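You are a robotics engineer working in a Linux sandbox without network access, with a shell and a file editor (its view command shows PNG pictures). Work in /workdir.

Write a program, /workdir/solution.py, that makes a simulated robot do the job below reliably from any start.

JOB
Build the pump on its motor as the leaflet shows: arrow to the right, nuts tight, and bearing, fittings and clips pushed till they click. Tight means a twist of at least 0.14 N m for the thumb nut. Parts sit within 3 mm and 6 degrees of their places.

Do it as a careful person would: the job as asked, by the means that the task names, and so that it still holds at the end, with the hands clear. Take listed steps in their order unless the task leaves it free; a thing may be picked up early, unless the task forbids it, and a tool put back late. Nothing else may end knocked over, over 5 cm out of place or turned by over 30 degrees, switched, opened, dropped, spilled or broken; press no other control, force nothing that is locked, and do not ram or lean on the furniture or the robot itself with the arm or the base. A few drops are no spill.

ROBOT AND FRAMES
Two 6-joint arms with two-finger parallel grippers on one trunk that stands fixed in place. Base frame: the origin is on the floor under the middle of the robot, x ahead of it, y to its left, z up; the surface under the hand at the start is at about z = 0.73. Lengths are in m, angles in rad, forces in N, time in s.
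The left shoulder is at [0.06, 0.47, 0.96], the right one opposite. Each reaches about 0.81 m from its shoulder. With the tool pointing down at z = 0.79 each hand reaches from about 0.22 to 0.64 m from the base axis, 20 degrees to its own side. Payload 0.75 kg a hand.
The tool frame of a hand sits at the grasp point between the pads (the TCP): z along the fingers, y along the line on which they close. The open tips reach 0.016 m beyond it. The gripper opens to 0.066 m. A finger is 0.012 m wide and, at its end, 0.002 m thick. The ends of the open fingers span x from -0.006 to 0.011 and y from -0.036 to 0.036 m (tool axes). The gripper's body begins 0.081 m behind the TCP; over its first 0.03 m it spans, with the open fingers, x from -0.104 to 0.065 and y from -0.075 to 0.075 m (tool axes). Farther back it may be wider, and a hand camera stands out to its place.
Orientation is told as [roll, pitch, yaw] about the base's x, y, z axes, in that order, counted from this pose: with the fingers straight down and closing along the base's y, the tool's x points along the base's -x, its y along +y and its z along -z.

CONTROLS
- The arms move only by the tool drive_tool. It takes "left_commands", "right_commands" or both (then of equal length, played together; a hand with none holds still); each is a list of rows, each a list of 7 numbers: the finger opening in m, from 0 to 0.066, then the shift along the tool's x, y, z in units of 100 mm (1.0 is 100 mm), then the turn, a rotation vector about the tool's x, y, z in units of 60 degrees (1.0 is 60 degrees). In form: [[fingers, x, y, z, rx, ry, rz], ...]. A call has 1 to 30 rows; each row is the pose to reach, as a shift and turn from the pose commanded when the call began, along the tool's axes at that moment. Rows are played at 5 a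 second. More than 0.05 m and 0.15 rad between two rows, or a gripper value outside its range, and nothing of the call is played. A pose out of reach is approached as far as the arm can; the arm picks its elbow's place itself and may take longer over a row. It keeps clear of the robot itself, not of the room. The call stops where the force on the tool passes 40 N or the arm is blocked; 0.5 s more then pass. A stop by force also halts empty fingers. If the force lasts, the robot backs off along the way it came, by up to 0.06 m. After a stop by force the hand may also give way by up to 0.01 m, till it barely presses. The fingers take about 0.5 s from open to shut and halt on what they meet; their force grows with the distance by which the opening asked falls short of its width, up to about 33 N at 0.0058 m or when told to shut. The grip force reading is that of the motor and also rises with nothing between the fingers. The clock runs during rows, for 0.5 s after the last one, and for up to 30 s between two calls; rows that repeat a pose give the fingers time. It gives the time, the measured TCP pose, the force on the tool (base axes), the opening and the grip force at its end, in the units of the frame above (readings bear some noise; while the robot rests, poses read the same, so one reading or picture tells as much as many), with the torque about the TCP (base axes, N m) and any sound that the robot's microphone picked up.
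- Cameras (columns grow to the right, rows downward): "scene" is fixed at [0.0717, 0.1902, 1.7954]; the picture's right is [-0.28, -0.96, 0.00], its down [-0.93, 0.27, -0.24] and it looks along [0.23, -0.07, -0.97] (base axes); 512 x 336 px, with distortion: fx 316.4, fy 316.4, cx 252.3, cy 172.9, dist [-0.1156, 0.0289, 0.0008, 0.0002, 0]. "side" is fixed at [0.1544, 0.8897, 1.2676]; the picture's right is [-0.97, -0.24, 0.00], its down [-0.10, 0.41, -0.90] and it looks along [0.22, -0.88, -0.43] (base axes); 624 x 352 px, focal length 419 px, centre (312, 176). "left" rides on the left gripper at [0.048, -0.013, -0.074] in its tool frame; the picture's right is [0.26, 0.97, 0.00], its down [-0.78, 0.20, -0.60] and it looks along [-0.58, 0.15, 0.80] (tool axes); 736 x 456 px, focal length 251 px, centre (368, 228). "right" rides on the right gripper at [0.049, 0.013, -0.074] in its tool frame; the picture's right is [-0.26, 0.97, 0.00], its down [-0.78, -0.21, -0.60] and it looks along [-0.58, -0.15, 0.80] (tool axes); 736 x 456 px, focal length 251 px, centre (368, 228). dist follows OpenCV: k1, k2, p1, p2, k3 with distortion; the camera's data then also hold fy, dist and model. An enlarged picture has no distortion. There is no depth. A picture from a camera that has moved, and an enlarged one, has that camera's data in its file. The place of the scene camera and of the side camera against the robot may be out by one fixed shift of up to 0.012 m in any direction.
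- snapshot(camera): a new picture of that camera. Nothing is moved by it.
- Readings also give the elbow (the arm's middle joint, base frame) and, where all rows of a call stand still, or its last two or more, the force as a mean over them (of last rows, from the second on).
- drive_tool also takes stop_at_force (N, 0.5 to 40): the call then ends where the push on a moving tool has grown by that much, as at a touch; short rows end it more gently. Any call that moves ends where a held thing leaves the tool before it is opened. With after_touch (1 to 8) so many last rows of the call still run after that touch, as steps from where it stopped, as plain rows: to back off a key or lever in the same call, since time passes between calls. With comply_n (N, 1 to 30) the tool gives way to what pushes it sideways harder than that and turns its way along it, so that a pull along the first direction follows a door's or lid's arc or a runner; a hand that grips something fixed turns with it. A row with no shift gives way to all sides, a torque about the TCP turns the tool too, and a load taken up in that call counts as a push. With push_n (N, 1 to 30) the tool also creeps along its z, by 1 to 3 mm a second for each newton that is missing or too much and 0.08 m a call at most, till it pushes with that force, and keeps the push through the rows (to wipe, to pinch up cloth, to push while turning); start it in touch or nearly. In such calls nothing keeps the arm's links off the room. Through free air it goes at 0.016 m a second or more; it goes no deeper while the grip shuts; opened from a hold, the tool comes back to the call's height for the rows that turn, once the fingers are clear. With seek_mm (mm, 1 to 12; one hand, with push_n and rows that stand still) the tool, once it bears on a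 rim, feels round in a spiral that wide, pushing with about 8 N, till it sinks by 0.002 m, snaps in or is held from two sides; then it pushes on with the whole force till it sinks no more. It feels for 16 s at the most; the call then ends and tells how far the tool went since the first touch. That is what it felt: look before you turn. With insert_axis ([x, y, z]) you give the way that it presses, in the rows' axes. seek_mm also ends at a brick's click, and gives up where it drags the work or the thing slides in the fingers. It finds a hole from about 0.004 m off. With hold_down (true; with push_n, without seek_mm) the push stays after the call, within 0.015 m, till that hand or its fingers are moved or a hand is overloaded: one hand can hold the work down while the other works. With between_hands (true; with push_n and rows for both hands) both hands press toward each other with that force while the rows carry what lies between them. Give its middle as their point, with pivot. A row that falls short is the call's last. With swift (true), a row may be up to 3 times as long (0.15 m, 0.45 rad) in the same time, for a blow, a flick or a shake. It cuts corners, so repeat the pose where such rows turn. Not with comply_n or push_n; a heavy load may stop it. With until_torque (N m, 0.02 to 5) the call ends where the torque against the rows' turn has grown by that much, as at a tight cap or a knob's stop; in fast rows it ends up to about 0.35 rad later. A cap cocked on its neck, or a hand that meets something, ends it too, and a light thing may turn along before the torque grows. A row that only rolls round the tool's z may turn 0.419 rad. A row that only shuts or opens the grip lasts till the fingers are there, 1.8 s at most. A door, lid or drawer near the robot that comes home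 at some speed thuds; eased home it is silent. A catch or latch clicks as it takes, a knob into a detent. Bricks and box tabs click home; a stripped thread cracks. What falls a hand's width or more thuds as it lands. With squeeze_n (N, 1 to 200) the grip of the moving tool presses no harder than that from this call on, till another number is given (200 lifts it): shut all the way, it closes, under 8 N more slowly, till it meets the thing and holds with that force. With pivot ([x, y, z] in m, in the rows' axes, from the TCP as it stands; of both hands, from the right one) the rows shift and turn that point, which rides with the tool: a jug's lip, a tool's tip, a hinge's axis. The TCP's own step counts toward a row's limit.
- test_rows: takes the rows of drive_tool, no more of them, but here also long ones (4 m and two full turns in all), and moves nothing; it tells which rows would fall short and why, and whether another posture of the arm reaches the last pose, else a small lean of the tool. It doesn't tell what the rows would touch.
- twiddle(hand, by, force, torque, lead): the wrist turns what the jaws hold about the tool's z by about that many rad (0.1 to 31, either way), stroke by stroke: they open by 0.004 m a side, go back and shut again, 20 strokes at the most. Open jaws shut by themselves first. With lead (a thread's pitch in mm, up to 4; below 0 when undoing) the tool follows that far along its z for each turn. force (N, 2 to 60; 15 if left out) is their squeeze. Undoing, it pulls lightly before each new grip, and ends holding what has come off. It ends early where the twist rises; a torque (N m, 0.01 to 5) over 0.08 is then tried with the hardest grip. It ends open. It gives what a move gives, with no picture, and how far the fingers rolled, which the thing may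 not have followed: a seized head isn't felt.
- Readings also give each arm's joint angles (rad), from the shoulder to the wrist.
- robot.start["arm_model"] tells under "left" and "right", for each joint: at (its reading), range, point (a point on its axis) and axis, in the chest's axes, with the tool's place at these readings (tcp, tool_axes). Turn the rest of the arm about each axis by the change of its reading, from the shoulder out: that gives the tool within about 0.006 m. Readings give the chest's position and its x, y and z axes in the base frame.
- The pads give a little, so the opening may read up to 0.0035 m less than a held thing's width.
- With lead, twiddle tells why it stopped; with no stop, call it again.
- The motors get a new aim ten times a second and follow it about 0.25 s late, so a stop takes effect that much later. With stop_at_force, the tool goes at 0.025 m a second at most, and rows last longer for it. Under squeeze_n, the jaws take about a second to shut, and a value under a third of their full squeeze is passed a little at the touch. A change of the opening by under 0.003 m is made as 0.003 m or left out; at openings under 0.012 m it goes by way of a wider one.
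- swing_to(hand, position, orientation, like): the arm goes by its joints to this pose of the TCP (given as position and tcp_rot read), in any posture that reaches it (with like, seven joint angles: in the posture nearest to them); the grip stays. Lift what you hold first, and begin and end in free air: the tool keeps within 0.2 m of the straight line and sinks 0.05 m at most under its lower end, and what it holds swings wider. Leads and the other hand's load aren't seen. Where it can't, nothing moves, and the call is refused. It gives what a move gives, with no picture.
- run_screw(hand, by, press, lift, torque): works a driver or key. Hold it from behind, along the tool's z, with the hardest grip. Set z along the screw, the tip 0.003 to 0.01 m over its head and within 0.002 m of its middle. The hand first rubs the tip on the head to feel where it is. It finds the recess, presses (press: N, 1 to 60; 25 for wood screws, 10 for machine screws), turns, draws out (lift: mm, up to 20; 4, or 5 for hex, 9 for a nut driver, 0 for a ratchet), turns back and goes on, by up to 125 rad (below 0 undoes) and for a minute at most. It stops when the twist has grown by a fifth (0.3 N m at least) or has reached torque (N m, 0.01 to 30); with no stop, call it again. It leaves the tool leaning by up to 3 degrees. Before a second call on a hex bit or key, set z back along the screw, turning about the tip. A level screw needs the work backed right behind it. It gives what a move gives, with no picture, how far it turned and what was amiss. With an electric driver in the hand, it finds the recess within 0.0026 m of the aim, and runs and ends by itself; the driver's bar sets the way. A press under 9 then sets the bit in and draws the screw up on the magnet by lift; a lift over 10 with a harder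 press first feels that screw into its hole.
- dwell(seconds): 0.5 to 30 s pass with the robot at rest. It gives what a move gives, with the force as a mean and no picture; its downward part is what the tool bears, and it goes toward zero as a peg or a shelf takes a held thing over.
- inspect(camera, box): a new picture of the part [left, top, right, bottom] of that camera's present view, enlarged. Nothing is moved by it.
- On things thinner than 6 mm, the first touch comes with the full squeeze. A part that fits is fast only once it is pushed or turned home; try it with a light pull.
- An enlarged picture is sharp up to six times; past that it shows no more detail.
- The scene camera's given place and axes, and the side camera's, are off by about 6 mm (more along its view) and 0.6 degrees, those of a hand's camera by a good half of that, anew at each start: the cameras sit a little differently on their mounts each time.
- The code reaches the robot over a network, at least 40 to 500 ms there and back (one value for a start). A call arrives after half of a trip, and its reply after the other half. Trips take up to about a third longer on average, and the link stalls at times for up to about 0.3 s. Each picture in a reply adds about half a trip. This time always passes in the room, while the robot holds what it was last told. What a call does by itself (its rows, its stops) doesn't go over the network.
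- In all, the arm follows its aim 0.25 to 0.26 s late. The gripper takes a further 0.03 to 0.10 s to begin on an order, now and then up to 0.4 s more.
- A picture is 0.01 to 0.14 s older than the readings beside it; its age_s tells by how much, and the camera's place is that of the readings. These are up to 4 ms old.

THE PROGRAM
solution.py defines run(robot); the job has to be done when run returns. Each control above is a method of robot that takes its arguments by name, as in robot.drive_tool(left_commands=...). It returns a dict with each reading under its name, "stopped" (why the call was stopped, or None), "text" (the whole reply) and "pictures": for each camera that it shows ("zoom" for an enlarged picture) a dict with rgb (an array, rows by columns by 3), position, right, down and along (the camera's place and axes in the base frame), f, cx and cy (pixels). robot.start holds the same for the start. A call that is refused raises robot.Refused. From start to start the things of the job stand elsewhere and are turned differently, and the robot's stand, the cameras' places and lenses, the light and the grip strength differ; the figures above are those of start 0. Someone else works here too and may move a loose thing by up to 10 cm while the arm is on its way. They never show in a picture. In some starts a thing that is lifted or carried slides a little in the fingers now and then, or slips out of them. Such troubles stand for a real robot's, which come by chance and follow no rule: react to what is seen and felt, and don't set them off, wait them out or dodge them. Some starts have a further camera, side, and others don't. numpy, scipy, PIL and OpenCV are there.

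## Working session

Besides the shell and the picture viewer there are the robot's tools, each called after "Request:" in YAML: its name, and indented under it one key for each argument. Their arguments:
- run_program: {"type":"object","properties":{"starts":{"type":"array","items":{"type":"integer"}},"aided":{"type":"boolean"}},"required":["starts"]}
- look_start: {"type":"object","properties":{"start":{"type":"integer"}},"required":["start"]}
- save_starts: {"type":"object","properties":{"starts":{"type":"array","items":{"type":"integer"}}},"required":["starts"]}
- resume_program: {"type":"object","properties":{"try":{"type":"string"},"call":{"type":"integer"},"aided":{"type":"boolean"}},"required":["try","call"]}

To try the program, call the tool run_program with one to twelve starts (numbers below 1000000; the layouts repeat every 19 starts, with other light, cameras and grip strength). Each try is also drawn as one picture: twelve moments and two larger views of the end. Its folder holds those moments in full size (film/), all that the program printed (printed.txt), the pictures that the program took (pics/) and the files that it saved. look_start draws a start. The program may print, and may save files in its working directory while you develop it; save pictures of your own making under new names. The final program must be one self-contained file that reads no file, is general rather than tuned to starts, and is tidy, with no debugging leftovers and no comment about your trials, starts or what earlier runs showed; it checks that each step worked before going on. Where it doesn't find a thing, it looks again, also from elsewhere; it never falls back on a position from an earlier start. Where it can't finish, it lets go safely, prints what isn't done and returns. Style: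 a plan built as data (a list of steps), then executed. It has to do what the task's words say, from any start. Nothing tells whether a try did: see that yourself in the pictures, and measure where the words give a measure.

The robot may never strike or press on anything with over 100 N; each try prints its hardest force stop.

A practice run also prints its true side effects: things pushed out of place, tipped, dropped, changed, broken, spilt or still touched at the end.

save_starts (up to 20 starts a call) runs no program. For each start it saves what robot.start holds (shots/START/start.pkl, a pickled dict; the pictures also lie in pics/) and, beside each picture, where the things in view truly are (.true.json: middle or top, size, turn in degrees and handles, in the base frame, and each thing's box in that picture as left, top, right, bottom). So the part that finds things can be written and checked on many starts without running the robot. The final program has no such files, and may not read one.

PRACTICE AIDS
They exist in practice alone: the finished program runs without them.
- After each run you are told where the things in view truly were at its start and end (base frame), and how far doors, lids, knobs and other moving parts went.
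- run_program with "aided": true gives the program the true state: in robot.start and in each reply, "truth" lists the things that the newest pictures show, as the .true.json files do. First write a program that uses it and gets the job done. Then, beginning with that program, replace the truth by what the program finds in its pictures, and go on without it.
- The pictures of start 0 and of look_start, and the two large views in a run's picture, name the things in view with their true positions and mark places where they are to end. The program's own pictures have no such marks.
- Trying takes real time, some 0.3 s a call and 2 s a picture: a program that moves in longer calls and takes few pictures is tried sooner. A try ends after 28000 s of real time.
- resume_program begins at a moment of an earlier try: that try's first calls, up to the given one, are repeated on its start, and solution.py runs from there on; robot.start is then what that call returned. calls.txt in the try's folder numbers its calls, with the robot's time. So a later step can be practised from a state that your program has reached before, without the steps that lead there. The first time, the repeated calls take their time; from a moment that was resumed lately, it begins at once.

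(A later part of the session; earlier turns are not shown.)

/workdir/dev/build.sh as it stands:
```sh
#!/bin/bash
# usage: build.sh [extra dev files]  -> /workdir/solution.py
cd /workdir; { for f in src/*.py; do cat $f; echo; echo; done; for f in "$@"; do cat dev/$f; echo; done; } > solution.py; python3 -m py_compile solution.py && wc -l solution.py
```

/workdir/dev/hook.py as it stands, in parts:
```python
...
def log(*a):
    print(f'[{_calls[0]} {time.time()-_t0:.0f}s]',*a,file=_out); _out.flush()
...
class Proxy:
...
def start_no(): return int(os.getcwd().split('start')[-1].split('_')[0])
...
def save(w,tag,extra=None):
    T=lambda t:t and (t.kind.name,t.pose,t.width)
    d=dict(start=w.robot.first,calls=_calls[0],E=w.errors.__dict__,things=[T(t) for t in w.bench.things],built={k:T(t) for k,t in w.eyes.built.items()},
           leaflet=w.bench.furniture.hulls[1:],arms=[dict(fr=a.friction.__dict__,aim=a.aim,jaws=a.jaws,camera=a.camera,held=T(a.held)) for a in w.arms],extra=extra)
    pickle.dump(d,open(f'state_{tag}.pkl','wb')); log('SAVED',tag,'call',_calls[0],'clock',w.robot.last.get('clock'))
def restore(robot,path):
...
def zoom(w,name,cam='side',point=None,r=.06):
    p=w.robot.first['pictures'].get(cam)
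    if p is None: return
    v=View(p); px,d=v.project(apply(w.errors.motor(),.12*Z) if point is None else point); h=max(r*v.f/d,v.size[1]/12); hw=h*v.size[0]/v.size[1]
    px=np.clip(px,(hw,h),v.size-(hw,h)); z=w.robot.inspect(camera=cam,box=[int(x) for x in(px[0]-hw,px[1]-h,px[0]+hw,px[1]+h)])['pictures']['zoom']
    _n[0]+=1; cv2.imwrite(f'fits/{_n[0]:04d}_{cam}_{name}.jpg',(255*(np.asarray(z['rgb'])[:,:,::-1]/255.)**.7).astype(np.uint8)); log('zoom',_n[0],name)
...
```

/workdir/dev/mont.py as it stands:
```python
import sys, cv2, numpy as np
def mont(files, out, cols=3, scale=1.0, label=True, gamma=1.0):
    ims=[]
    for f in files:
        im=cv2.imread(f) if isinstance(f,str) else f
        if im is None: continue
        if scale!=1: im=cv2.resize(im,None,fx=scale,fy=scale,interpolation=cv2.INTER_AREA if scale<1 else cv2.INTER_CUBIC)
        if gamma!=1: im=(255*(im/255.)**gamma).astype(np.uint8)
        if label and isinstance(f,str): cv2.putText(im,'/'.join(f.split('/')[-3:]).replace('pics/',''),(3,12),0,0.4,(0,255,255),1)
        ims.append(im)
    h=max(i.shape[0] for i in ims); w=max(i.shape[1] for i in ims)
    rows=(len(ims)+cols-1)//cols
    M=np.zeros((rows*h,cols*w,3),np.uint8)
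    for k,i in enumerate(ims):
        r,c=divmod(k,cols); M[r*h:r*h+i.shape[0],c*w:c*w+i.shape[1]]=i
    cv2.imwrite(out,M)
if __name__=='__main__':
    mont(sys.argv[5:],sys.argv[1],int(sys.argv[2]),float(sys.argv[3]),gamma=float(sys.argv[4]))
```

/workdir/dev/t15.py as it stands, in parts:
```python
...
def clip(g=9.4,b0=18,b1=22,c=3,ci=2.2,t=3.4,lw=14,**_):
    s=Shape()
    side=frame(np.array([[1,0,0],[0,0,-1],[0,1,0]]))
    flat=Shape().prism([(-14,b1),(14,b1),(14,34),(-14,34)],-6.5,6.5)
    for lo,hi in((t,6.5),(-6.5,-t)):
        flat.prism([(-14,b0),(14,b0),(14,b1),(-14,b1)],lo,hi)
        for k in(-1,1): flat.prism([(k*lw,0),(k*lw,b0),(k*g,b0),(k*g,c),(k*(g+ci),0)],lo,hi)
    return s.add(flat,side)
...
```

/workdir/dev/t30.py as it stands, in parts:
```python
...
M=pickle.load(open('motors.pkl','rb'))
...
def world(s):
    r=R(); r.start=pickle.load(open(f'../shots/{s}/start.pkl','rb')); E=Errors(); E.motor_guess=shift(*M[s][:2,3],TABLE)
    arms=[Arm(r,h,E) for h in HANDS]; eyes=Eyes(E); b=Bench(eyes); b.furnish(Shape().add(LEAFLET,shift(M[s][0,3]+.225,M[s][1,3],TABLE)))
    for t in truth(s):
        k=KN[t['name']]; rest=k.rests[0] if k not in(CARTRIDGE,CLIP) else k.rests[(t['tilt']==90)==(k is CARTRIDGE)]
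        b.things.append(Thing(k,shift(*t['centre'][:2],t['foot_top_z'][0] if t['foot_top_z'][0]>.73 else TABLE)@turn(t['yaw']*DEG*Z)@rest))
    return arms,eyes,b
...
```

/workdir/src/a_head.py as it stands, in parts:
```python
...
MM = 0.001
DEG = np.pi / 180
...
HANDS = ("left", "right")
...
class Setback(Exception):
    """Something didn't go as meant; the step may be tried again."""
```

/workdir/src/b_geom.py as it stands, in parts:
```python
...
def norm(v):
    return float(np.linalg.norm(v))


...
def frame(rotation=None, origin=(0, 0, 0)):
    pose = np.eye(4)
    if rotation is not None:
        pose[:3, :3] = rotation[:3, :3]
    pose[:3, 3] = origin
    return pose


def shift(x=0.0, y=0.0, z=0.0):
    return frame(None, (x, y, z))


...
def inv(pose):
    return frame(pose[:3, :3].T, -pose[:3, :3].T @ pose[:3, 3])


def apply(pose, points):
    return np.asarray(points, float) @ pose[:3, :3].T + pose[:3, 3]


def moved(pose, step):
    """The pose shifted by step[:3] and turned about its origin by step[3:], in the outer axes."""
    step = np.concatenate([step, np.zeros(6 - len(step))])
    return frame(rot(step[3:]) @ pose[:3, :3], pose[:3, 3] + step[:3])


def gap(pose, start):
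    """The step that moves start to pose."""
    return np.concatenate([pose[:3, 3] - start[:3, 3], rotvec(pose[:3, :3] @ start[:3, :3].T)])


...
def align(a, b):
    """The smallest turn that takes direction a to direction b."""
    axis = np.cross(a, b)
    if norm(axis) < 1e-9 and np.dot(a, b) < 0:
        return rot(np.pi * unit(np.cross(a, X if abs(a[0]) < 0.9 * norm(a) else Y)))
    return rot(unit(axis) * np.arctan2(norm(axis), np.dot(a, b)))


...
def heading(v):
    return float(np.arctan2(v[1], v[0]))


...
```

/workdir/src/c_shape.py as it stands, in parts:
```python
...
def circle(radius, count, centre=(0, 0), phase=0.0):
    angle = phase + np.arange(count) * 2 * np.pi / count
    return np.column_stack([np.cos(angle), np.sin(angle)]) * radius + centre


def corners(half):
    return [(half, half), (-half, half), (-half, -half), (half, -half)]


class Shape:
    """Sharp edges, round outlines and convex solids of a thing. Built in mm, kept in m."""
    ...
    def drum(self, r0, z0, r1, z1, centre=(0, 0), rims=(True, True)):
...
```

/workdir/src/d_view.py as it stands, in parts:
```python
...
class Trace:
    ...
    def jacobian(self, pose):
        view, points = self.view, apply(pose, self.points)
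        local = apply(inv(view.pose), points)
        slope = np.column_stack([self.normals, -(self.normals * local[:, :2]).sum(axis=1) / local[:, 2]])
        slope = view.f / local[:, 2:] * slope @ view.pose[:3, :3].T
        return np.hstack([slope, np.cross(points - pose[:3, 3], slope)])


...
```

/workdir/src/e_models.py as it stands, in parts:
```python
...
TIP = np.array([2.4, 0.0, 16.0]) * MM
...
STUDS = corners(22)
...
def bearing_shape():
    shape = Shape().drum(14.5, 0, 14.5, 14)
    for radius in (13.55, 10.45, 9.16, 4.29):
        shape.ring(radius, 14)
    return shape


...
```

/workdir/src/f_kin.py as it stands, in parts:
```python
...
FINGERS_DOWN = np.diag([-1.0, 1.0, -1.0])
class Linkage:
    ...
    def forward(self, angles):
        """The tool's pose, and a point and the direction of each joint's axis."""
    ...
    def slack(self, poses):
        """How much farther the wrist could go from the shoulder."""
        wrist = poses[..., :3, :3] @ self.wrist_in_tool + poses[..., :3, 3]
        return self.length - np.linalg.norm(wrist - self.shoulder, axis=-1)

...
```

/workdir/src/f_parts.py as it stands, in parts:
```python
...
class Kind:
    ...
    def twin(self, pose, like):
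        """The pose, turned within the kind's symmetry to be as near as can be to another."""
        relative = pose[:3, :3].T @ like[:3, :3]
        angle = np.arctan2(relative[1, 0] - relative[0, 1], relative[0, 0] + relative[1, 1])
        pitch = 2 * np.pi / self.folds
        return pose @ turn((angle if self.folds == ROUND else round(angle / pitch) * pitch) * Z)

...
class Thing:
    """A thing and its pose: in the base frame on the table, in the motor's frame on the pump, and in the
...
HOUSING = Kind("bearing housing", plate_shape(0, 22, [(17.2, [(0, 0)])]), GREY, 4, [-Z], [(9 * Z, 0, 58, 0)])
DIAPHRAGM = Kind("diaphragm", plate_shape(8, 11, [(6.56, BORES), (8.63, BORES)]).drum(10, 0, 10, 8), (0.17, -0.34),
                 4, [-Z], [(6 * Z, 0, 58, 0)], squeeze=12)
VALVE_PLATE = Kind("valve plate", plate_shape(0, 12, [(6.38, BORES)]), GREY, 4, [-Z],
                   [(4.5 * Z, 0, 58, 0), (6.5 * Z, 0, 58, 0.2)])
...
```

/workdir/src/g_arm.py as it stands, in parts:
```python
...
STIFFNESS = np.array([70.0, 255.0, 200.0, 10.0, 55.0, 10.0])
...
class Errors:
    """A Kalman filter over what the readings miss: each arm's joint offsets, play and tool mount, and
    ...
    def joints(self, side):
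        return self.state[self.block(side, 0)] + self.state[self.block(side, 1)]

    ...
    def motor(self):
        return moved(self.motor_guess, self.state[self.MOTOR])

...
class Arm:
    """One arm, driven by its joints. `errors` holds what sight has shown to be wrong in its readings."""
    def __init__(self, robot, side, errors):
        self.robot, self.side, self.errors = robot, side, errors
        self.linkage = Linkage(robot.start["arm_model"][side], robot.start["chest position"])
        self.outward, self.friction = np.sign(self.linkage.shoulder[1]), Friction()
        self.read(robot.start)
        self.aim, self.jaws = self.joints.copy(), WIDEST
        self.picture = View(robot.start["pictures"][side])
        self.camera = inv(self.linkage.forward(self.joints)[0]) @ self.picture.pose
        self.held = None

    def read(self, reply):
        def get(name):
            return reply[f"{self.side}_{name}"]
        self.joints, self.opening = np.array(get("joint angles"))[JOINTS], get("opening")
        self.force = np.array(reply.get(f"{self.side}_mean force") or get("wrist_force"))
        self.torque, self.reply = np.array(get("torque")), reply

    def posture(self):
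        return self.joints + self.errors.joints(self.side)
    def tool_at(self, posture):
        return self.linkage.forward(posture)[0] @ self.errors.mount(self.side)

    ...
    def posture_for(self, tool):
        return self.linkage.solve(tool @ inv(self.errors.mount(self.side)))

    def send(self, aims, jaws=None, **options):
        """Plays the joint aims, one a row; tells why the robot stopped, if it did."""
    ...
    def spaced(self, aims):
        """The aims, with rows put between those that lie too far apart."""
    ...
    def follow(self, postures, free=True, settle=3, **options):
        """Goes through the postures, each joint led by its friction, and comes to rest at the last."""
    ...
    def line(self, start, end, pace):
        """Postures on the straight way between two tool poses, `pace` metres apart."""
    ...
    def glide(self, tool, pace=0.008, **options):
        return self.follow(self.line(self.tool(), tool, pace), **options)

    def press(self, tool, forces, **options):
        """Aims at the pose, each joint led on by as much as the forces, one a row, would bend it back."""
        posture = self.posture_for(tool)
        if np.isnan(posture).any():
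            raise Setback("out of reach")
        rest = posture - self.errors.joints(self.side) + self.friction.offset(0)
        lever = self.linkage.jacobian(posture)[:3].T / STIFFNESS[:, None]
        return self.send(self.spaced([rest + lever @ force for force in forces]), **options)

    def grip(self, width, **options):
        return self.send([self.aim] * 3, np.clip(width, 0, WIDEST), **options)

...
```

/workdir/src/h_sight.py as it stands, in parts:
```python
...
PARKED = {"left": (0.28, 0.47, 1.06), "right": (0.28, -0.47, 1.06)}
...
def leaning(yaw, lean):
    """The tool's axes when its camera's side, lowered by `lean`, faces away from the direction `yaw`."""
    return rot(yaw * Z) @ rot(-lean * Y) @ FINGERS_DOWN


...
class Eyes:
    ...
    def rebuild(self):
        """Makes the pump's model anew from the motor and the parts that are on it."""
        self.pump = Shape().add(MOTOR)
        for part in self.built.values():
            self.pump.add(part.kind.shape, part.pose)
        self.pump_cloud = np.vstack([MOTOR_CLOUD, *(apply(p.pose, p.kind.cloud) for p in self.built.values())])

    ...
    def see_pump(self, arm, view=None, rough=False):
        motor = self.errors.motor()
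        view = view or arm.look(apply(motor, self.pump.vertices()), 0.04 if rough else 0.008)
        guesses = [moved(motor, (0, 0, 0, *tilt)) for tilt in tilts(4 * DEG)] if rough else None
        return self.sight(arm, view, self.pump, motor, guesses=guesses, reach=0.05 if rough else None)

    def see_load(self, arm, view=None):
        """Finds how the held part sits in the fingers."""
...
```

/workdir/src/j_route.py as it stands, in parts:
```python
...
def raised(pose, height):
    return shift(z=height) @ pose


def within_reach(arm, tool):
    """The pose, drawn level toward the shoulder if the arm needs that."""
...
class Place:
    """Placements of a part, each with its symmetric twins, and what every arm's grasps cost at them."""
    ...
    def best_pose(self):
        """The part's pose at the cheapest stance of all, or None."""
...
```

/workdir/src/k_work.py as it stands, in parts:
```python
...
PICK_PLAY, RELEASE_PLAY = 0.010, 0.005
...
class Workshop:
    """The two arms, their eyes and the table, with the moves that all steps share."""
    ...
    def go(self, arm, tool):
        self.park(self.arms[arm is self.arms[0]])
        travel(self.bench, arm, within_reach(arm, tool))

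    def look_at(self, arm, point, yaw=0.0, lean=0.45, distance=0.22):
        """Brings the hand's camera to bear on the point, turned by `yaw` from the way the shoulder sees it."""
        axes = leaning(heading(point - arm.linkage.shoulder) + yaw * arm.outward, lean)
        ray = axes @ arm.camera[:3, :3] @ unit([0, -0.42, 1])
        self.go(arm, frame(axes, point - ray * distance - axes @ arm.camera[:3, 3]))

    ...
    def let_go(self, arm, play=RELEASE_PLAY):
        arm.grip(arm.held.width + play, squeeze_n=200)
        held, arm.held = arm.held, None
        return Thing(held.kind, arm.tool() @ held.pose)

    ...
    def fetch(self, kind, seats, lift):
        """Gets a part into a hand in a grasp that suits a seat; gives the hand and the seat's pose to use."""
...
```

View /workdir/dev/m.png

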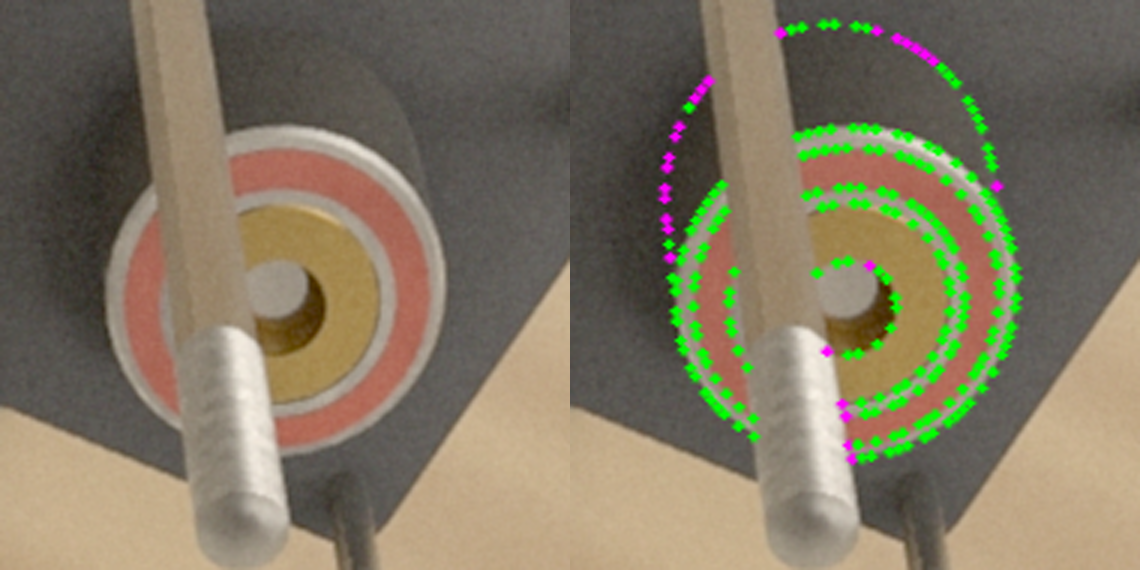

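```bash
cd /workdir; python3 - <<'E'
import re
s=open('src/e_models.py').read()
s=s.replace('''    shape = Shape().drum(14.5, 0, 14.5, 14)
    for radius in (13.55, 10.45, 9.16, 4.29):''','''    shape = Shape().drum(14.5, 0, 14.5, 13.5).drum(14.5, 13.5, 13.8, 14, rims=(False, False))
    for radius in (13.2, 10.2, 8.95, 4.2):''')
open('src/e_models.py','w').write(s)
E
cd dev; cat > t34.py <<'E'
from t30 import *
for s in range(19):
    arms,eyes,b=world(s); out=[]
    if s==0: print(arms[0].linkage.length,arms[0].linkage.wrist_in_tool,arms[0].linkage.shoulder,arms[0].linkage.limits)
    for x,y in STUDS:
        p=apply(eyes.errors.motor(),np.array([x,y,165])*MM); best=[]
        for a in arms:
            for lean in np.arange(0,60,2.5):
                R=leaning(heading(p-a.linkage.shoulder),lean*DEG); T=frame(R,p-R@TIP)
                if a.linkage.slack(T)>.005: break
            best.append((lean,a.side[0],np.degrees(a.posture_for(T)[4])))
        out.append('%4.1f%s(b%2.0f)'%min(best))
    print(s,M[s][:2,3].round(3),out)
E
python3 t34.py
```

```text
0.6058640333965779 [-0.  -0.  -0.2] [0.06 0.47 0.96] [[-3.054  3.054]
 [-1.815  1.222]
 [ 0.035  3.107]
 [-3.054  3.054]
 [-1.833  2.199]
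 [-3.054  3.054]]
0 [ 0.464 -0.005] ['12.5l(b81)', ' 5.0l(b89)', ' 2.5r(b92)', '10.0r(b85)']
1 [ 0.409 -0.095] [' 0.0r(b84)', ' 0.0r(b79)', ' 0.0r(b74)', ' 0.0r(b78)']
2 [0.446 0.145] [' 0.0l(b78)', ' 0.0l(b73)', ' 0.0l(b77)', ' 0.0l(b83)']
3 [0.412 0.009] [' 0.0l(b96)', ' 0.0l(b86)', ' 0.0r(b90)', ' 5.0r(b88)']
4 [0.502 0.008] ['17.5l(b75)', '10.0l(b82)', '12.5r(b81)', '20.0r(b73)']
5 [ 0.453 -0.058] [' 7.5r(b85)', ' 0.0r(b93)', ' 0.0r(b83)', ' 0.0r(b92)']
6 [ 0.456 -0.058] [' 7.5r(b86)', ' 0.0r(b93)', ' 0.0r(b84)', ' 0.0r(b93)']
7 [ 0.419 -0.103] [' 0.0r(b85)', ' 0.0r(b79)', ' 0.0r(b74)', ' 0.0r(b79)']
8 [0.421 0.091] [' 0.0l(b80)', ' 0.0l(b75)', ' 0.0l(b81)', ' 0.0l(b87)']
9 [0.412 0.095] [' 0.0l(b79)', ' 0.0l(b74)', ' 0.0l(b79)', ' 0.0l(b85)']
10 [ 0.409 -0.107] [' 0.0r(b82)', ' 0.0r(b77)', ' 0.0r(b73)', ' 0.0r(b77)']
11 [ 0.404 -0.105] [' 0.0r(b82)', ' 0.0r(b77)', ' 0.0r(b72)', ' 0.0r(b77)']
12 [0.45  0.153] [' 0.0l(b78)', ' 0.0l(b73)', ' 0.0l(b76)', ' 0.0l(b82)']
13 [ 0.461 -0.044] ['10.0r(b86)', ' 2.5r(b93)', ' 0.0r(b87)', ' 2.5r(b92)']
14 [0.417 0.201] [' 0.0l(b70)', ' 0.0l(b67)', ' 0.0l(b69)', ' 0.0l(b73)']
15 [ 0.499 -0.195] [' 0.0r(b86)', ' 0.0r(b78)', ' 0.0r(b75)', ' 0.0r(b81)']
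16 [ 0.412 -0.084] [' 0.0r(b87)', ' 0.0r(b81)', ' 0.0r(b75)', ' 0.0r(b80)']
17 [ 0.465 -0.055] ['10.0r(b83)', ' 2.5r(b90)', ' 0.0r(b86)', ' 2.5r(b90)']
18 [ 0.416 -0.093] [' 0.0r(b86)', ' 0.0r(b80)', ' 0.0r(b75)', ' 0.0r(b79)']
```

```bash
cd /workdir; python3 - <<'E'
s=open('src/g_arm.py').read()
a=s.index('    def press(self'); b=s.index('    def grip(self')
s=s[:a]+'''    def press(self, force, point, tool=None, shares=(0.4, 0.7, 1, 1, 1), **options):
        """Leans on a point with that force: each joint aims beyond its place by what the force bends it back."""
        posture = self.posture() if tool is None else self.posture_for(tool)
        if np.isnan(posture).any():
            raise Setback("out of reach")
        moment = np.cross(point - self.tool_at(posture)[:3, 3], force)
        bend = self.linkage.jacobian(posture).T @ np.append(force, moment) / STIFFNESS
        rest = posture - self.errors.joints(self.side)
        aims = [rest + share * bend + self.friction.offset(np.clip(share * bend / 0.003, -1, 1)) for share in shares]
        return self.send(self.spaced(aims), **options)

'''+s[b:]
s=s.replace('''        self.torque, self.reply = np.array(get("torque")), reply
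''','''        self.torque, self.reply = np.array(get("torque")), reply
        self.clicks += "snap" in str(reply.get("heard"))
''').replace('''        self.read(robot.start)
        self.aim, self.jaws''','''        self.clicks = 0
        self.read(robot.start)
        self.aim, self.jaws''')
open('src/g_arm.py','w').write(s)
E
cat > src/l_join.py <<'E'
# ---------------------------------------------------------------- joining parts


class Step:
    """One part of the pump: its seat on the parent (mm), the way that it goes in, and over what length."""

    def __init__(self, name, kind, parent, seat, entry, finish, axes=None, way=-Z, play=0.8):
        self.name, self.kind, self.parent, self.finish, self.way = name, kind, parent, finish, way
        self.seat, self.entry, self.play = frame(axes, np.multiply(seat, MM)), entry * MM, play * MM


class Joint:
    """A held part on its way into a seat; `seat` is in the motor's frame."""

    def __init__(self, shop, step, arm, seat):
        self.shop, self.step, self.arm, self.seat = shop, step, arm, seat

    def tool(self, distance, aside=np.zeros(3)):
        """The tool's pose that has the part so far before its seat."""
        return (self.shop.errors.motor() @ moved(self.seat, aside - distance * self.step.way)
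                @ inv(self.arm.held.pose))

    def part(self):
        return inv(self.shop.errors.motor()) @ self.arm.tool() @ self.arm.held.pose

    def state(self):
        """How far the part is before its seat, its offset across the way, and how far it is turned off."""
        miss = gap(self.step.kind.twin(self.part(), self.seat), self.seat)
        distance = -miss[:3] @ self.step.way
        return distance, miss[:3] + distance * self.step.way, norm(miss[3:])

    def look(self):
        """Sees the part and the pump's top in one picture."""
        arm, eyes = self.arm, self.shop.eyes
        top = [(*np.multiply(c, MM), self.seat[2, 3] + z) for c in corners(29) for z in (-0.012, 0.005)]
        points = np.vstack([apply(self.shop.errors.motor(), top), apply(arm.tool() @ arm.held.pose, arm.held.kind.vertices)])
        view = arm.look(points, 0.003)
        eyes.see_load(arm, view)
        eyes.see_pump(arm, view)
        log("   JOINT", self.state()[0] * 1000, self.state()[1] * 1000, round(self.state()[2] / DEG, 1), "F", arm.force)
        return self.state()

    def line_up(self, aside):
        for _ in range(4):
            self.arm.glide(self.tool(self.step.entry + 0.004, aside), 0.005)
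            distance, offset, twist = self.look()
            if norm(offset - aside) < self.step.play and twist < 1.2 * DEG:
                return

    def enter(self):
        """Brings the part before its seat and tries, a little to one side each time, till it goes in."""
        step, arm = self.step, self.arm
        self.shop.go(arm, self.tool(step.entry + 0.015))
        self.look()
        sides = align(Z, step.way)[:, :2] @ np.vstack([(0, 0), (0, 0), circle(1.2 * step.play, 5)[[0, 2, 4, 1, 3]]]).T
        for aside in sides.T:
            self.line_up(aside)
            for depth in (0.005, 0.008):
                arm.glide(self.tool(step.entry - depth, aside), 0.002, free=False)
                if self.look()[0] < max(step.entry - 0.003, 0.001):
                    return
        raise Setback(f"the {step.name} doesn't go in")
E
cat > dev/x_t.py <<'E'
def offer(w,step):
    seat=step.seat
    arm,pose=w.fetch(step.kind,[w.errors.motor()@seat],-step.way*(step.entry+.015))
    pose=Place(w.bench,[arm],step.kind,[w.errors.motor()@seat],-step.way*(step.entry+.015),RELEASE_PLAY,grasps=[arm.held]).best_pose()
    return Joint(w,step,arm,inv(w.errors.motor())@pose)
def run(robot):
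    w,_=restore(Proxy(robot),'/workdir/runs/018_start0/state_bearing.pkl')
    w.bench.things=[t for t in w.bench.things if not(t.kind is VALVE_PLATE and t.pose[0,3]>.6)]
    w.eyes.built['bearing'].pose=shift(z=.09); w.eyes.rebuild()
    for step in [Step('housing',HOUSING,None,(0,0,90),77,None,play=1.2),Step('diaphragm',DIAPHRAGM,None,(0,0,104),55,None,play=1.2)]:
        j=offer(w,step); arm=j.arm; save(w,step.name+'_held',(arm.side,j.seat)); j.enter(); zoom(w,'in')
        arm.glide(j.tool(.025),.005,free=False); j.look(); arm.glide(j.tool(.008),.004,free=False); j.look(); zoom(w,'down')
        arm.glide(j.tool(-.002 if step.kind is HOUSING else .003),.003,free=False); j.look(); zoom(w,'down')
        t=w.let_go(arm); arm.glide(raised(arm.tool(),.08)); zoom(w,'off')
        w.eyes.built[step.name]=Thing(step.kind,step.seat); w.eyes.rebuild(); w.eyes.see_pump(arm)
        w.look_at(arm,apply(w.errors.motor(),.11*Z),0,.9,.17); w.eyes.see_pump(arm)
        save(w,step.name)
E
dev/build.sh hook.py x_t.py
```

```text
1697 solution.py
```

Request:
resume_program:
  try: "018_start0"
  call: 173

```text
start 0: the program crashed; ended at 394 s after 50 calls; force stops 0; side effects: quad diaphragm is still touched; picture: runs/019_start0/film.png
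truly, at the start (base frame, m): bearing housing middle [0.259, 0.318, 0.741], turned -129.0 degrees; pump diaphragm middle [0.614, 0.382, 0.735], turned 68.0 degrees; valve plate middle [0.376, 0.145, 0.736], turned -18.0 degrees; valve cartridge middle [0.248, 0.166, 0.739], turned -177.0 degrees; valve cartridge middle [0.295, 0.192, 0.739], turned 119.0 degrees; valve cartridge middle [0.541, 0.153, 0.739], turned 93.0 degrees; valve cartridge middle [0.386, -0.007, 0.736], turned -105.0 degrees; pump cover middle [0.27, -0.081, 0.745], turned -123.0 degrees; drive bearing middle [0.349, -0.015, 0.737], turned 174.0 degrees; thumb nut middle [0.363, -0.102, 0.737], turned 104.0 degrees; thumb nut middle [0.344, -0.186, 0.737], turned 27.0 degrees; thumb nut middle [0.477, -0.168, 0.737], turned -171.0 degrees; thumb nut middle [0.41, -0.11, 0.737], turned 145.0 degrees; port fitting middle [0.505, 0.257, 0.742], turned 76.0 degrees; port clip middle [0.561, -0.21, 0.737], turned 168.0 degrees; port fitting middle [0.311, -0.244, 0.742], turned 54.0 degrees
truly, at the end (base frame, m): bearing housing middle [0.459, 0.001, 0.833], turned -90.0 degrees; pump diaphragm middle [0.611, 0.38, 0.769], turned 68.0 degrees; valve plate middle [0.376, 0.145, 0.736], turned -18.0 degrees; valve cartridge middle [0.248, 0.166, 0.739], turned -177.0 degrees; valve cartridge middle [0.295, 0.192, 0.739], turned 119.0 degrees; valve cartridge middle [0.541, 0.153, 0.739], turned 93.0 degrees; valve cartridge middle [0.386, -0.007, 0.736], turned -105.0 degrees; pump cover middle [0.27, -0.081, 0.745], turned -123.0 degrees; drive bearing middle [0.46, 0.0, 0.829], turned -93.0 degrees; thumb nut middle [0.363, -0.102, 0.737], turned 104.0 degrees; thumb nut middle [0.344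, -0.186, 0.737], turned 27.0 degrees; thumb nut middle [0.477, -0.168, 0.737], turned -171.0 degrees; thumb nut middle [0.41, -0.11, 0.737], turned 145.0 degrees; port fitting middle [0.505, 0.257, 0.742], turned 76.0 degrees; port clip middle [0.561, -0.21, 0.737], turned 168.0 degrees; port fitting middle [0.311, -0.244, 0.742], turned 54.0 degrees
Traceback (most recent call last):
  File "solution.py", line 1690, in run
    j=offer(w,step); arm=j.arm; save(w,step.name+'_held',(arm.side,j.seat)); j.enter(); zoom(w,'in')
  File "solution.py", line 1682, in offer
    arm,pose=w.fetch(step.kind,[w.errors.motor()@seat],-step.way*(step.entry+.015))
             ~~~~~~~^^^^^^^^^^^^^^^^^^^^^^^^^^^^^^^^^^^^^^^^^^^^^^^^^^^^^^^^^^^^^^^
  File "solution.py", line 1524, in fetch
    self.pick(leg)
    ~~~~~~~~~^^^^^
  File "solution.py", line 1505, in pick
    self.eyes.see_load(arm)
    ~~~~~~~~~~~~~~~~~~^^^^^
  File "solution.py", line 1016, in see_load
    raise Setback(f"the {held.kind.name} isn't in the fingers")
<run_path>.Setback: the diaphragm isn't in the fingers
```

```bash
cd /workdir; cut -c1-200 runs/019_start0/out.txt | grep -v '^\[[0-9]* [0-9]*s\] \(load\|sight\|  *\[\|patch\)'; tail -5 runs/019_start0/calls.txt | cut -c1-200; cd runs/019_start0/fits; ls | tr '\n' ' '
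```

```text
[173 33s] LEG bearing housing left 22 True 0.39 [255.97 319.28 741.03] [457.67   0.59 822.02]
[177 42s] scan 1 [ 4.55  0.2  -0.33]
[180 45s]    miss [11.68 -2.37 22.27]
[182 47s]    miss [ 0.7  -0.24  0.2 ]
[183 49s]    grip 0.0574 33.2
[185 52s]    held [-0.14  0.17  0.02 -0.09  0.03  0.06] [ 0.6  -0.07  0.21 -0.11  0.3   0.07]
[185 52s] SAVED housing_held call 185 clock None
[187 60s]    JOINT 83.86995359245009 [2.39 4.18 0.  ] 3.6 F [-0.3 -0.1 -1.4]
[189 63s]    JOINT 76.26616889672721 [1.24 1.15 0.  ] 0.1 F [ 1.  -0.2 -2. ]
[191 66s]    JOINT 81.05259161276712 [1.94 0.95 0.  ] 0.3 F [ 4.  -3.3 -0.7]
[193 69s]    JOINT 80.31710244233442 [0.27 0.92 0.  ] 0.2 F [ 2.5 -2.7 -1.2]
[195 72s]    JOINT 77.42702895435401 [ 0.17 -0.33  0.  ] 0.4 F [-0.3  0.5 -1. ]
[197 75s]    JOINT 73.71522661208235 [-0.57  0.71  0.  ] 0.1 F [ 0.4  0.2 -2.4]
[198 76s] zoom 18 in
[200 80s]    JOINT 35.96490114956455 [ 0.54 -0.58  0.  ] 0.5 F [-1.9  2.8 -0.7]
[202 84s]    JOINT 16.949833011828215 [ 0.12 -0.3   0.  ] 0.5 F [-2.3  3.5 -1.1]
[203 85s] zoom 23 down
[205 89s]    JOINT 8.269880245445046 [ 0.5  -0.25  0.  ] 0.6 F [-3.5  3.3 -0.7]
[206 90s] zoom 26 down
[209 93s] zoom 27 off
[212 98s] SAVED housing call 212 clock None
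[212 98s] LEG diaphragm left 22 True 0.81 [611.97 382.08 736.55] [457.41   1.06 836.01]
[215 104s] scan 30 [ 4.5   0.2  -0.35]
[216 104s] bearing 31 s=0.18 z=1.0 n=314 [700.54 289.19 728.39]
[219 108s]    miss [ 9.09  0.52 22.68]
[221 110s]    miss [ 1.09  1.42 -0.25]
[222 113s]    grip 0.0476 8.8
219 384.9 s inspect
220 387.6 s drive_tool
221 388.0 s inspect
222 391.3 s drive_tool
223 394.1 s drive_tool
0001_scan.jpg 0002_sight.jpg 0003_sight.jpg 0004_sight.jpg 0005_load.jpg 0006_load.jpg 0007_sight.jpg 0008_load.jpg 0009_sight.jpg 0010_load.jpg 0011_sight.jpg 0012_load.jpg 0013_sight.jpg 0014_load.jpg 0015_sight.jpg 0016_load.jpg 0017_sight.jpg 0018_side_in.jpg 0019_load.jpg 0020_sight.jpg 0021_load.jpg 0022_sight.jpg 0023_side_down.jpg 0024_load.jpg 0025_sight.jpg 0026_side_down.jpg 0027_side_off.jpg 0028_sight.jpg 0029_sight.jpg 0030_scan.jpg 0031_bearing.jpg 0032_sight.jpg 0033_sight.jpg 0034_sight.jpg 
```

```bash
cd /workdir; cat > dev/x_f.py <<'E'
def run(robot):
    w=Workshop(Proxy(robot)); D=[]; rng=np.random.default_rng(start_no())
    for arm in w.arms: arm.follow(arm.line(arm.tool(),frame(FINGERS_DOWN,PARKED[arm.side]),.03))
    for arm in w.arms:
        o=arm.outward
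        for x,y,z,lean in [(.28,.47,1.04,0),(.3,.25,.98,.3),(.42,.45,.95,.3),(.4,.15,.97,0),(.45,.05,.98,.4),(.47,-.02,.97,.7),(.47,-.06,.99,1.2),(.33,.05,.9,.4),(.25,.2,.85,0),(.5,.4,.86,.6)]:
            p=np.array([x,y*o,z]); T=within_reach(arm,frame(leaning(heading(p-arm.linkage.shoulder)+rng.uniform(-.6,.6),lean),p))
            if z<.95 or D and D[-1][4]<.95: arm.follow([arm.posture_for(within_reach(arm,moved(arm.tool(),(0,0,1.02-arm.tool()[2,3]))))]); arm.follow([arm.posture_for(within_reach(arm,moved(T,(0,0,1.02-z))))])
            q=arm.posture_for(T); s=rng.choice([-1,1],6)*np.array([1,1,1,1,1,1]); s[1:3]=(1,-1) if rng.random()<.5 else (-1,1)
            for k in (-1,1,-1):
                b=arm.joints; a0=arm.aim; aim=q+k*s*.025
                arm.send(arm.spaced([a0+(aim-a0)*f for f in(.34,.67,1,1,1,1)])); D.append((arm.side,aim,b,arm.joints,z,arm.force))
            if x in(.47,.3) and lean<1:
                for k in (-.6,-.3,0,.2,.4,.6,.8,1.):
                    b=arm.joints; aim=q+k*s*.025; arm.send([aim]*3); D.append((arm.side,aim,b,arm.joints,z,None))
        arm.follow([arm.posture_for(within_reach(arm,moved(arm.tool(),(0,0,.15))))]); arm.follow([arm.posture_for(frame(FINGERS_DOWN,PARKED[arm.side]))])
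    pickle.dump(D,open('fr.pkl','wb'))
E
dev/build.sh hook.py x_f.py
```

```text
1697 solution.py
```

Request:
run_program:
  starts: [0,1]

```text
start 0: the program ran to its end; ended at 243 s after 112 calls; force stops 0; side effects: none; picture: runs/020_start0/film.png
truly, at the start (base frame, m): bearing housing middle [0.259, 0.318, 0.741], turned -129.0 degrees; pump diaphragm middle [0.614, 0.382, 0.735], turned 68.0 degrees; valve plate middle [0.376, 0.145, 0.736], turned -18.0 degrees; valve cartridge middle [0.248, 0.166, 0.739], turned -177.0 degrees; valve cartridge middle [0.295, 0.192, 0.739], turned 119.0 degrees; valve cartridge middle [0.541, 0.153, 0.739], turned 93.0 degrees; valve cartridge middle [0.386, -0.007, 0.736], turned -105.0 degrees; pump cover middle [0.27, -0.081, 0.745], turned -123.0 degrees; drive bearing middle [0.349, -0.015, 0.737], turned 174.0 degrees; thumb nut middle [0.363, -0.102, 0.737], turned 104.0 degrees; thumb nut middle [0.344, -0.186, 0.737], turned 27.0 degrees; thumb nut middle [0.477, -0.168, 0.737], turned -171.0 degrees; thumb nut middle [0.41, -0.11, 0.737], turned 145.0 degrees; port fitting middle [0.505, 0.257, 0.742], turned 76.0 degrees; port clip middle [0.561, -0.21, 0.737], turned 168.0 degrees; port fitting middle [0.311, -0.244, 0.742], turned 54.0 degrees
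truly, at the end (base frame, m): bearing housing middle [0.259, 0.318, 0.741], turned -129.0 degrees; pump diaphragm middle [0.614, 0.382, 0.735], turned 68.0 degrees; valve plate middle [0.376, 0.145, 0.736], turned -18.0 degrees; valve cartridge middle [0.248, 0.166, 0.739], turned -177.0 degrees; valve cartridge middle [0.295, 0.192, 0.739], turned 119.0 degrees; valve cartridge middle [0.541, 0.153, 0.739], turned 93.0 degrees; valve cartridge middle [0.386, -0.007, 0.736], turned -105.0 degrees; pump cover middle [0.27, -0.081, 0.745], turned -123.0 degrees; drive bearing middle [0.349, -0.015, 0.737], turned 174.0 degrees; thumb nut middle [0.363, -0.102, 0.737], turned 104.0 degrees; thumb nut middle [0.344, -0.186, 0.737], turned 27.0 degrees; thumb nut middle [0.477, -0.168, 0.737], turned -171.0 degrees; thumb nut middle [0.41, -0.11, 0.737], turned 145.0 degrees; port fitting middle [0.505, 0.257, 0.742], turned 76.0 degrees; port clip middle [0.561, -0.21, 0.737], turned 168.0 degrees; port fitting middle [0.311, -0.244, 0.742], turned 54.0 degrees

start 1: the program ran to its end; ended at 261 s after 113 calls; force stops 3, the hardest at 55 N; side effects: none; picture: runs/020_start1/film.png
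truly, at the start (base frame, m): bearing housing middle [0.434, 0.031, 0.741], turned -17.0 degrees; pump diaphragm middle [0.464, 0.152, 0.735], turned -12.0 degrees; valve plate middle [0.564, 0.182, 0.736], turned -2.0 degrees; valve cartridge middle [0.392, 0.136, 0.736], turned 79.0 degrees; valve cartridge middle [0.501, -0.02, 0.739], turned -156.0 degrees; valve cartridge middle [0.532, 0.083, 0.739], turned -114.0 degrees; valve cartridge middle [0.285, -0.061, 0.739], turned -119.0 degrees; pump cover middle [0.296, 0.026, 0.745], turned 119.0 degrees; drive bearing middle [0.194, 0.088, 0.737], turned -93.0 degrees; thumb nut middle [0.388, -0.226, 0.737], turned -54.0 degrees; thumb nut middle [0.23, -0.19, 0.737], turned 71.0 degrees; thumb nut middle [0.53, -0.204, 0.737], turned -176.0 degrees; thumb nut middle [0.479, -0.282, 0.737], turned -39.0 degrees; port fitting middle [0.465, 0.268, 0.742], turned 57.0 degrees; port clip middle [0.562, -0.321, 0.737], turned 16.0 degrees; port fitting middle [0.32, -0.326, 0.742], turned 79.0 degrees
truly, at the end (base frame, m): bearing housing middle [0.433, 0.027, 0.741], turned -20.0 degrees; pump diaphragm middle [0.464, 0.152, 0.735], turned -12.0 degrees; valve plate middle [0.564, 0.182, 0.736], turned -2.0 degrees; valve cartridge middle [0.392, 0.136, 0.736], turned 79.0 degrees; valve cartridge middle [0.501, -0.02, 0.739], turned -156.0 degrees; valve cartridge middle [0.532, 0.083, 0.739], turned -114.0 degrees; valve cartridge middle [0.285, -0.061, 0.739], turned -119.0 degrees; pump cover middle [0.303, 0.031, 0.745], turned 133.0 degrees; drive bearing middle [0.194, 0.088, 0.737], turned -93.0 degrees; thumb nut middle [0.388, -0.226, 0.737], turned -54.0 degrees; thumb nut middle [0.23,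 -0.19, 0.737], turned 71.0 degrees; thumb nut middle [0.53, -0.204, 0.737], turned -176.0 degrees; thumb nut middle [0.479, -0.282, 0.737], turned -39.0 degrees; port fitting middle [0.465, 0.268, 0.742], turned 57.0 degrees; port clip middle [0.562, -0.321, 0.737], turned 16.0 degrees; port fitting middle [0.32, -0.326, 0.742], turned 79.0 degrees
```

```bash
cd /workdir; ls -d runs/02*; tail -1 runs/020*/calls.txt
```

```text
runs/020_start0
runs/020_start1tail: option used in invalid context -- 1
```

```bash
cd /workdir/dev; grep ROBOT ../runs/020_start1/out.txt | cut -c1-100; cat > t35.py <<'E'
from env import *
np.set_printoptions(precision=1,suppress=True,linewidth=200)
class R: pass
for run in ('020_start0','020_start1'):
    D=pickle.load(open(f'../runs/{run}/fr.pkl','rb')); r=R(); r.start=pickle.load(open('../shots/0/start.pkl','rb')); L={h:Arm(r,h,Errors()).linkage for h in HANDS}
    big=[d for d in D if d[5] is not None]
    for i in range(0,len(big),3):
        a,b=big[i+1],big[i+2]; s=np.sign(a[1]-b[1]); ma,mb=a[1]-a[3],b[1]-b[3]
        T,P,A=L[a[0]].forward(a[3]); h=lambda p:norm((p-P[1])[:2])
        print(run[-1],a[0][0],'elb %.2f wr %.2f tcp %.2f'%(h(P[2]),h(P[4]),h(T[:3,3])),'band',(ma-mb)/2*s*1000,'sag',(ma+mb)/2*1000)
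    for d in [d for d in D if d[5] is None][8:16]: print('   aim-q0',(d[1]-d[2])*1000,'moved',(d[3]-d[2])*1000,'aim-q',(d[1]-d[3])*1000)
E
python3 t35.py
```

```text
[53 75s]    ROBOT drive_tool stopped in row 11 (left hand): the force on the tool passed its limit a
[54 76s]    ROBOT drive_tool stopped in row 3 (left hand): the force on the tool passed its limit at
[55 77s]    ROBOT drive_tool stopped in row 3 (left hand): the force on the tool passed its limit at
0 l elb 0.09 wr 0.21 tcp 0.22 band [5.  2.5 5.5 2.5 0.5 6.5] sag [ 17.1   5.5 -12.5 -19.4   5.8  16.1]
0 l elb 0.02 wr 0.27 tcp 0.31 band [ 7.5  7.   7.5 -0.5  1.5  7.5] sag [-1.   5.7 -5.6 -0.9  1.6 -2.6]
0 l elb 0.03 wr 0.30 tcp 0.35 band [5.  7.5 6.5 2.5 2.5 6. ] sag [  3.2  -2.2  -6.7 -20.4   1.9  11.3]
0 l elb 0.17 wr 0.47 tcp 0.47 band [ 5.  10.   5.   4.   7.5  8.5] sag [-0.1 -3.  -3.5 -2.3  0.2 -1.3]
0 l elb 0.21 wr 0.51 tcp 0.57 band [ 3.  11.   4.   1.5  8.   8.5] sag [ 1.3 -9.5  1.7 -0.6 -3.7 -0.6]
0 l elb 0.22 wr 0.51 tcp 0.64 band [ 3.5 13.5  6.   1.   1.   4. ] sag [  0.4 -11.1  -0.    1.7  -5.1  -4.7]
0 l elb 0.21 wr 0.49 tcp 0.67 band [ 3.5 14.5  9.   2.5  0.5  5.5] sag [ -0.1  -8.6   0.1 -11.8   0.2  11.6]
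0 l elb 0.16 wr 0.43 tcp 0.51 band [ 4.  11.   6.5  0.   3.   3. ] sag [-0.1 -5.9 -0.   0.8 -6.   0.7]
0 l elb 0.11 wr 0.33 tcp 0.33 band [6.5 8.5 8.  4.  1.  8.5] sag [-0.2  0.2 -0.2  2.   1.9 -3.5]
0 l elb 0.13 wr 0.34 tcp 0.44 band [ 6.5 10.   7.5 -0.5  4.   6. ] sag [ -0.7  -4.3  -2.6 -21.    5.9  10.1]
0 r elb 0.07 wr 0.23 tcp 0.23 band [5.  2.5 5.5 1.5 4.5 6.5] sag [ 15.6   3.6 -12.3 -18.7   7.5  15. ]
0 r elb 0.01 wr 0.28 tcp 0.33 band [ 2.   6.5  6.5  6.5  0.5 11. ] sag [ 1.2  4.3 -6.5 -5.4  4.9  3.3]
0 r elb 0.04 wr 0.31 tcp 0.36 band [7.5 7.5 6.5 4.  3.5 5.5] sag [  1.5  -4.2  -4.6 -20.5   2.1   9.6]
0 r elb 0.17 wr 0.47 tcp 0.48 band [ 3.  12.5  7.   4.   1.5  6.5] sag [ 2.2 -4.4  0.2 -5.1  1.7  1.2]
0 r elb 0.20 wr 0.50 tcp 0.58 band [ 5.5 12.5  6.5  4.5  5.5 10.5] sag [-1.2 -9.9  3.1  0.1 -4.2 -1.7]
0 r elb 0.22 wr 0.51 tcp 0.64 band [ 4.  14.5  7.5  1.   2.   3. ] sag [ 1.6 -8.5 -2.1 -2.4 -0.8 -0.6]
0 r elb 0.22 wr 0.50 tcp 0.68 band [ 2.5 13.5  5.   3.5  2.5 -0.5] sag [-1.6 -9.2 -0.1  3.7 -0.7 -3.7]
0 r elb 0.16 wr 0.42 tcp 0.50 band [ 4.  11.   7.   7.   1.5 10.5] sag [ 0.7 -6.2  3.3 -0.5 -6.2  2.8]
0 r elb 0.10 wr 0.33 tcp 0.33 band [ 6.  11.   8.5  0.5  3.5  5. ] sag [-0.2  1.7 -1.7 -2.   6.3 -1.5]
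0 r elb 0.14 wr 0.35 tcp 0.44 band [ 3.  10.   7.  -4.   4.5 13. ] sag [ -0.7  -9.1  -4.6 -34.   -7.3  23.2]
   aim-q0 [ -6.1  -7.6   4.   10.7 -14.1   1.3] moved [-1.  0.  0.  8. -2.  0.] aim-q [ -5.1  -7.6   4.    2.7 -12.1   1.3]
   aim-q0 [-12.6 -15.1  11.5  10.2 -19.6   8.8] moved [-7.  0.  1.  7. -9.  9.] aim-q [ -5.6 -15.1  10.5   3.2 -10.6  -0.2]
   aim-q0 [-13.1 -22.6  18.   10.7 -18.1   7.3] moved [ -9.   0.  11.   7. -10.   5.] aim-q [ -4.1 -22.6   7.    3.7  -8.1   2.3]
   aim-q0 [ -9.1 -27.6  12.    8.7 -13.1   7.3] moved [-2. -4.  3.  4. -4.  2.] aim-q [ -7.1 -23.6   9.    4.7  -9.1   5.3]
   aim-q0 [-12.1 -28.6  14.    9.7 -14.1  10.3] moved [-8. -7.  7.  7. -9.  7.] aim-q [ -4.1 -21.6   7.    2.7  -5.1   3.3]
   aim-q0 [ -9.1 -26.6  12.    7.7 -10.1   8.3] moved [-4. -3.  4.  5. -3.  2.] aim-q [ -5.1 -23.6   8.    2.7  -7.1   6.3]
   aim-q0 [-10.1 -28.6  13.    7.7 -12.1  11.3] moved [-5. -6.  5.  7. -5.  3.] aim-q [ -5.1 -22.6   8.    0.7  -7.1   8.3]
   aim-q0 [-10.1 -27.6  13.    5.7 -12.1  13.3] moved [-5. -1.  2.  7. -2.  2.] aim-q [ -5.1 -26.6  11.   -1.3 -10.1  11.3]
1 l elb 0.07 wr 0.23 tcp 0.22 band [ 7.5  5.   8.5  4.5  4.  10.5] sag [ 20.2  -1.3 -11.3 -23.4   6.4  25. ]
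1 l elb 0.01 wr 0.27 tcp 0.32 band [5.  8.  9.5 1.5 4.  4. ] sag [  6.8   6.5  -9.5 -15.9   5.   13.5]
1 l elb 0.04 wr 0.31 tcp 0.37 band [6.5 8.5 9.5 7.  0.5 8.5] sag [  7.8  -3.7 -13.2 -33.    9.9  18.8]
1 l elb 0.17 wr 0.47 tcp 0.47 band [ 2.5 14.   9.   0.5  3.   5.5] sag [ 2.7 -3.  -4.4 -8.5  2.8  3. ]
1 l elb 0.20 wr 0.50 tcp 0.57 band [ 3.5 14.5 11.   0.5  5.   7. ] sag [  2.   -4.2  -3.5 -10.5  -1.5   4. ]
1 l elb 0.22 wr 0.51 tcp 0.63 band [ 1.5 11.5  5.   4.5  5.5  2. ] sag [ 1.1 -6.  -0.8 -9.1 -5.7 -0.2]
1 l elb 0.21 wr 0.48 tcp 0.66 band [  3.   14.5   9.5 -22.   -1.5  23. ] sag [  0.9  -2.9  -7.5  26.    3.4 -34.4]
1 l elb 0.28 wr 0.58 tcp 0.74 band [  8.5  20.5 -12.5 -73.5  36.5 -62.5] sag [  247.4  -610.4   847.4  1194.8   182.2 -1078.7]
1 l elb 0.25 wr 0.48 tcp 0.58 band [ 7.5 28.5 27.5 -4.5 31.  -9. ] sag [  151.2  -602.6   644.3  1277.8    30.7 -1640.3]
1 l elb 0.25 wr 0.46 tcp 0.57 band [29.5 10.5 -1.  72.  32.  56.5] sag [-611.  -571.7  579.   914.9 -125.1 -659. ]
1 r elb 0.07 wr 0.22 tcp 0.22 band [6.  5.  8.5 3.  2.  7.5] sag [ 2.8  3.8 -6.5 -8.   4.6  8.2]
1 r elb 0.00 wr 0.28 tcp 0.33 band [6.  7.5 9.5 5.  4.  5. ] sag [-6.4 -4.5 -1.9 14.8 -2.4 -6.3]
1 r elb 0.03 wr 0.30 tcp 0.36 band [ 5.   7.   5.5  1.5 -0.5  5. ] sag [-1.2 -0.4 -2.1 -6.4 -0.7  6.1]
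1 r elb 0.17 wr 0.47 tcp 0.46 band [ 3.  11.   5.  -0.5  1.5  6. ] sag [ -4.6 -10.4   0.4   9.9  -3.2  -4. ]
1 r elb 0.20 wr 0.50 tcp 0.56 band [ 6.  10.5  2.   3.   2.   4. ] sag [ -6.4 -15.5   4.9  12.7  -3.4  -6.3]
1 r elb 0.24 wr 0.54 tcp 0.63 band [ 3.  14.5  9.5  0.5  2.   8.5] sag [ -3.6 -20.7   8.    7.4 -11.9   3. ]
1 r elb 0.21 wr 0.49 tcp 0.67 band [ 4.  13.5 11.  21.5  2.5 20.5] sag [ -1.3 -14.9   0.2  26.5   3.  -13.9]
1 r elb 0.17 wr 0.44 tcp 0.51 band [ 4.  11.5  6.5  1.5  1.5  4.5] sag [ -3.4 -13.   -0.4  18.2  -9.1  -6.1]
1 r elb 0.11 wr 0.34 tcp 0.33 band [6.5 9.  7.  4.  1.5 4.5] sag [ -4.3  -3.9   0.1  23.   -2.3 -14.5]
1 r elb 0.12 wr 0.33 tcp 0.43 band [ 5.  10.5  5.5 13.5  2.  15.5] sag [ -0.9  -1.3  -1.2 -27.5  -0.8  24.9]
   aim-q0 [ -7.4  -4.5   4.2 -14.6  -1.2  -8.2] moved [-5.  0.  7. -4. -5. -7.] aim-q [ -2.4  -4.5  -2.8 -10.6   3.8  -1.2]
   aim-q0 [ -9.9 -12.    4.7 -18.1  11.3  -8.7] moved [ -7.   0.   2.  -3.  10. -11.] aim-q [ -2.9 -12.    2.7 -15.1   1.3   2.3]
   aim-q0 [-10.4 -19.5  10.2 -22.6   8.8  -5.2] moved [ -5.   0.  10. -20.   4.  -1.] aim-q [ -5.4 -19.5   0.2  -2.6   4.8  -4.2]
   aim-q0 [-10.4 -24.5   5.2  -7.6   9.8  -9.2] moved [ -9.  -7.   5.   2.   9. -11.] aim-q [ -1.4 -17.5   0.2  -9.6   0.8   1.8]
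   aim-q0 [ -6.4 -22.5   5.2 -14.6   5.8  -3.2] moved [-5. -6.  9. -2.  0. -3.] aim-q [ -1.4 -16.5  -3.8 -12.6   5.8  -0.2]
   aim-q0 [ -6.4 -21.5   1.2 -17.6  10.8  -5.2] moved [-3.  0.  0. -1. 12. -9.] aim-q [ -3.4 -21.5   1.2 -16.6  -1.2   3.8]
   aim-q0 [ -8.4 -26.5   6.2 -21.6   3.8  -1.2] moved [ -4.  -7.   0. -11.   5.  -2.] aim-q [ -4.4 -19.5   6.2 -10.6  -1.2   0.8]
   aim-q0 [ -9.4 -24.5  11.2 -15.6   3.8  -4.2] moved [-7. -8. 16. -7. -3. -3.] aim-q [ -2.4 -16.5  -4.8  -8.6   6.8  -1.2]
```

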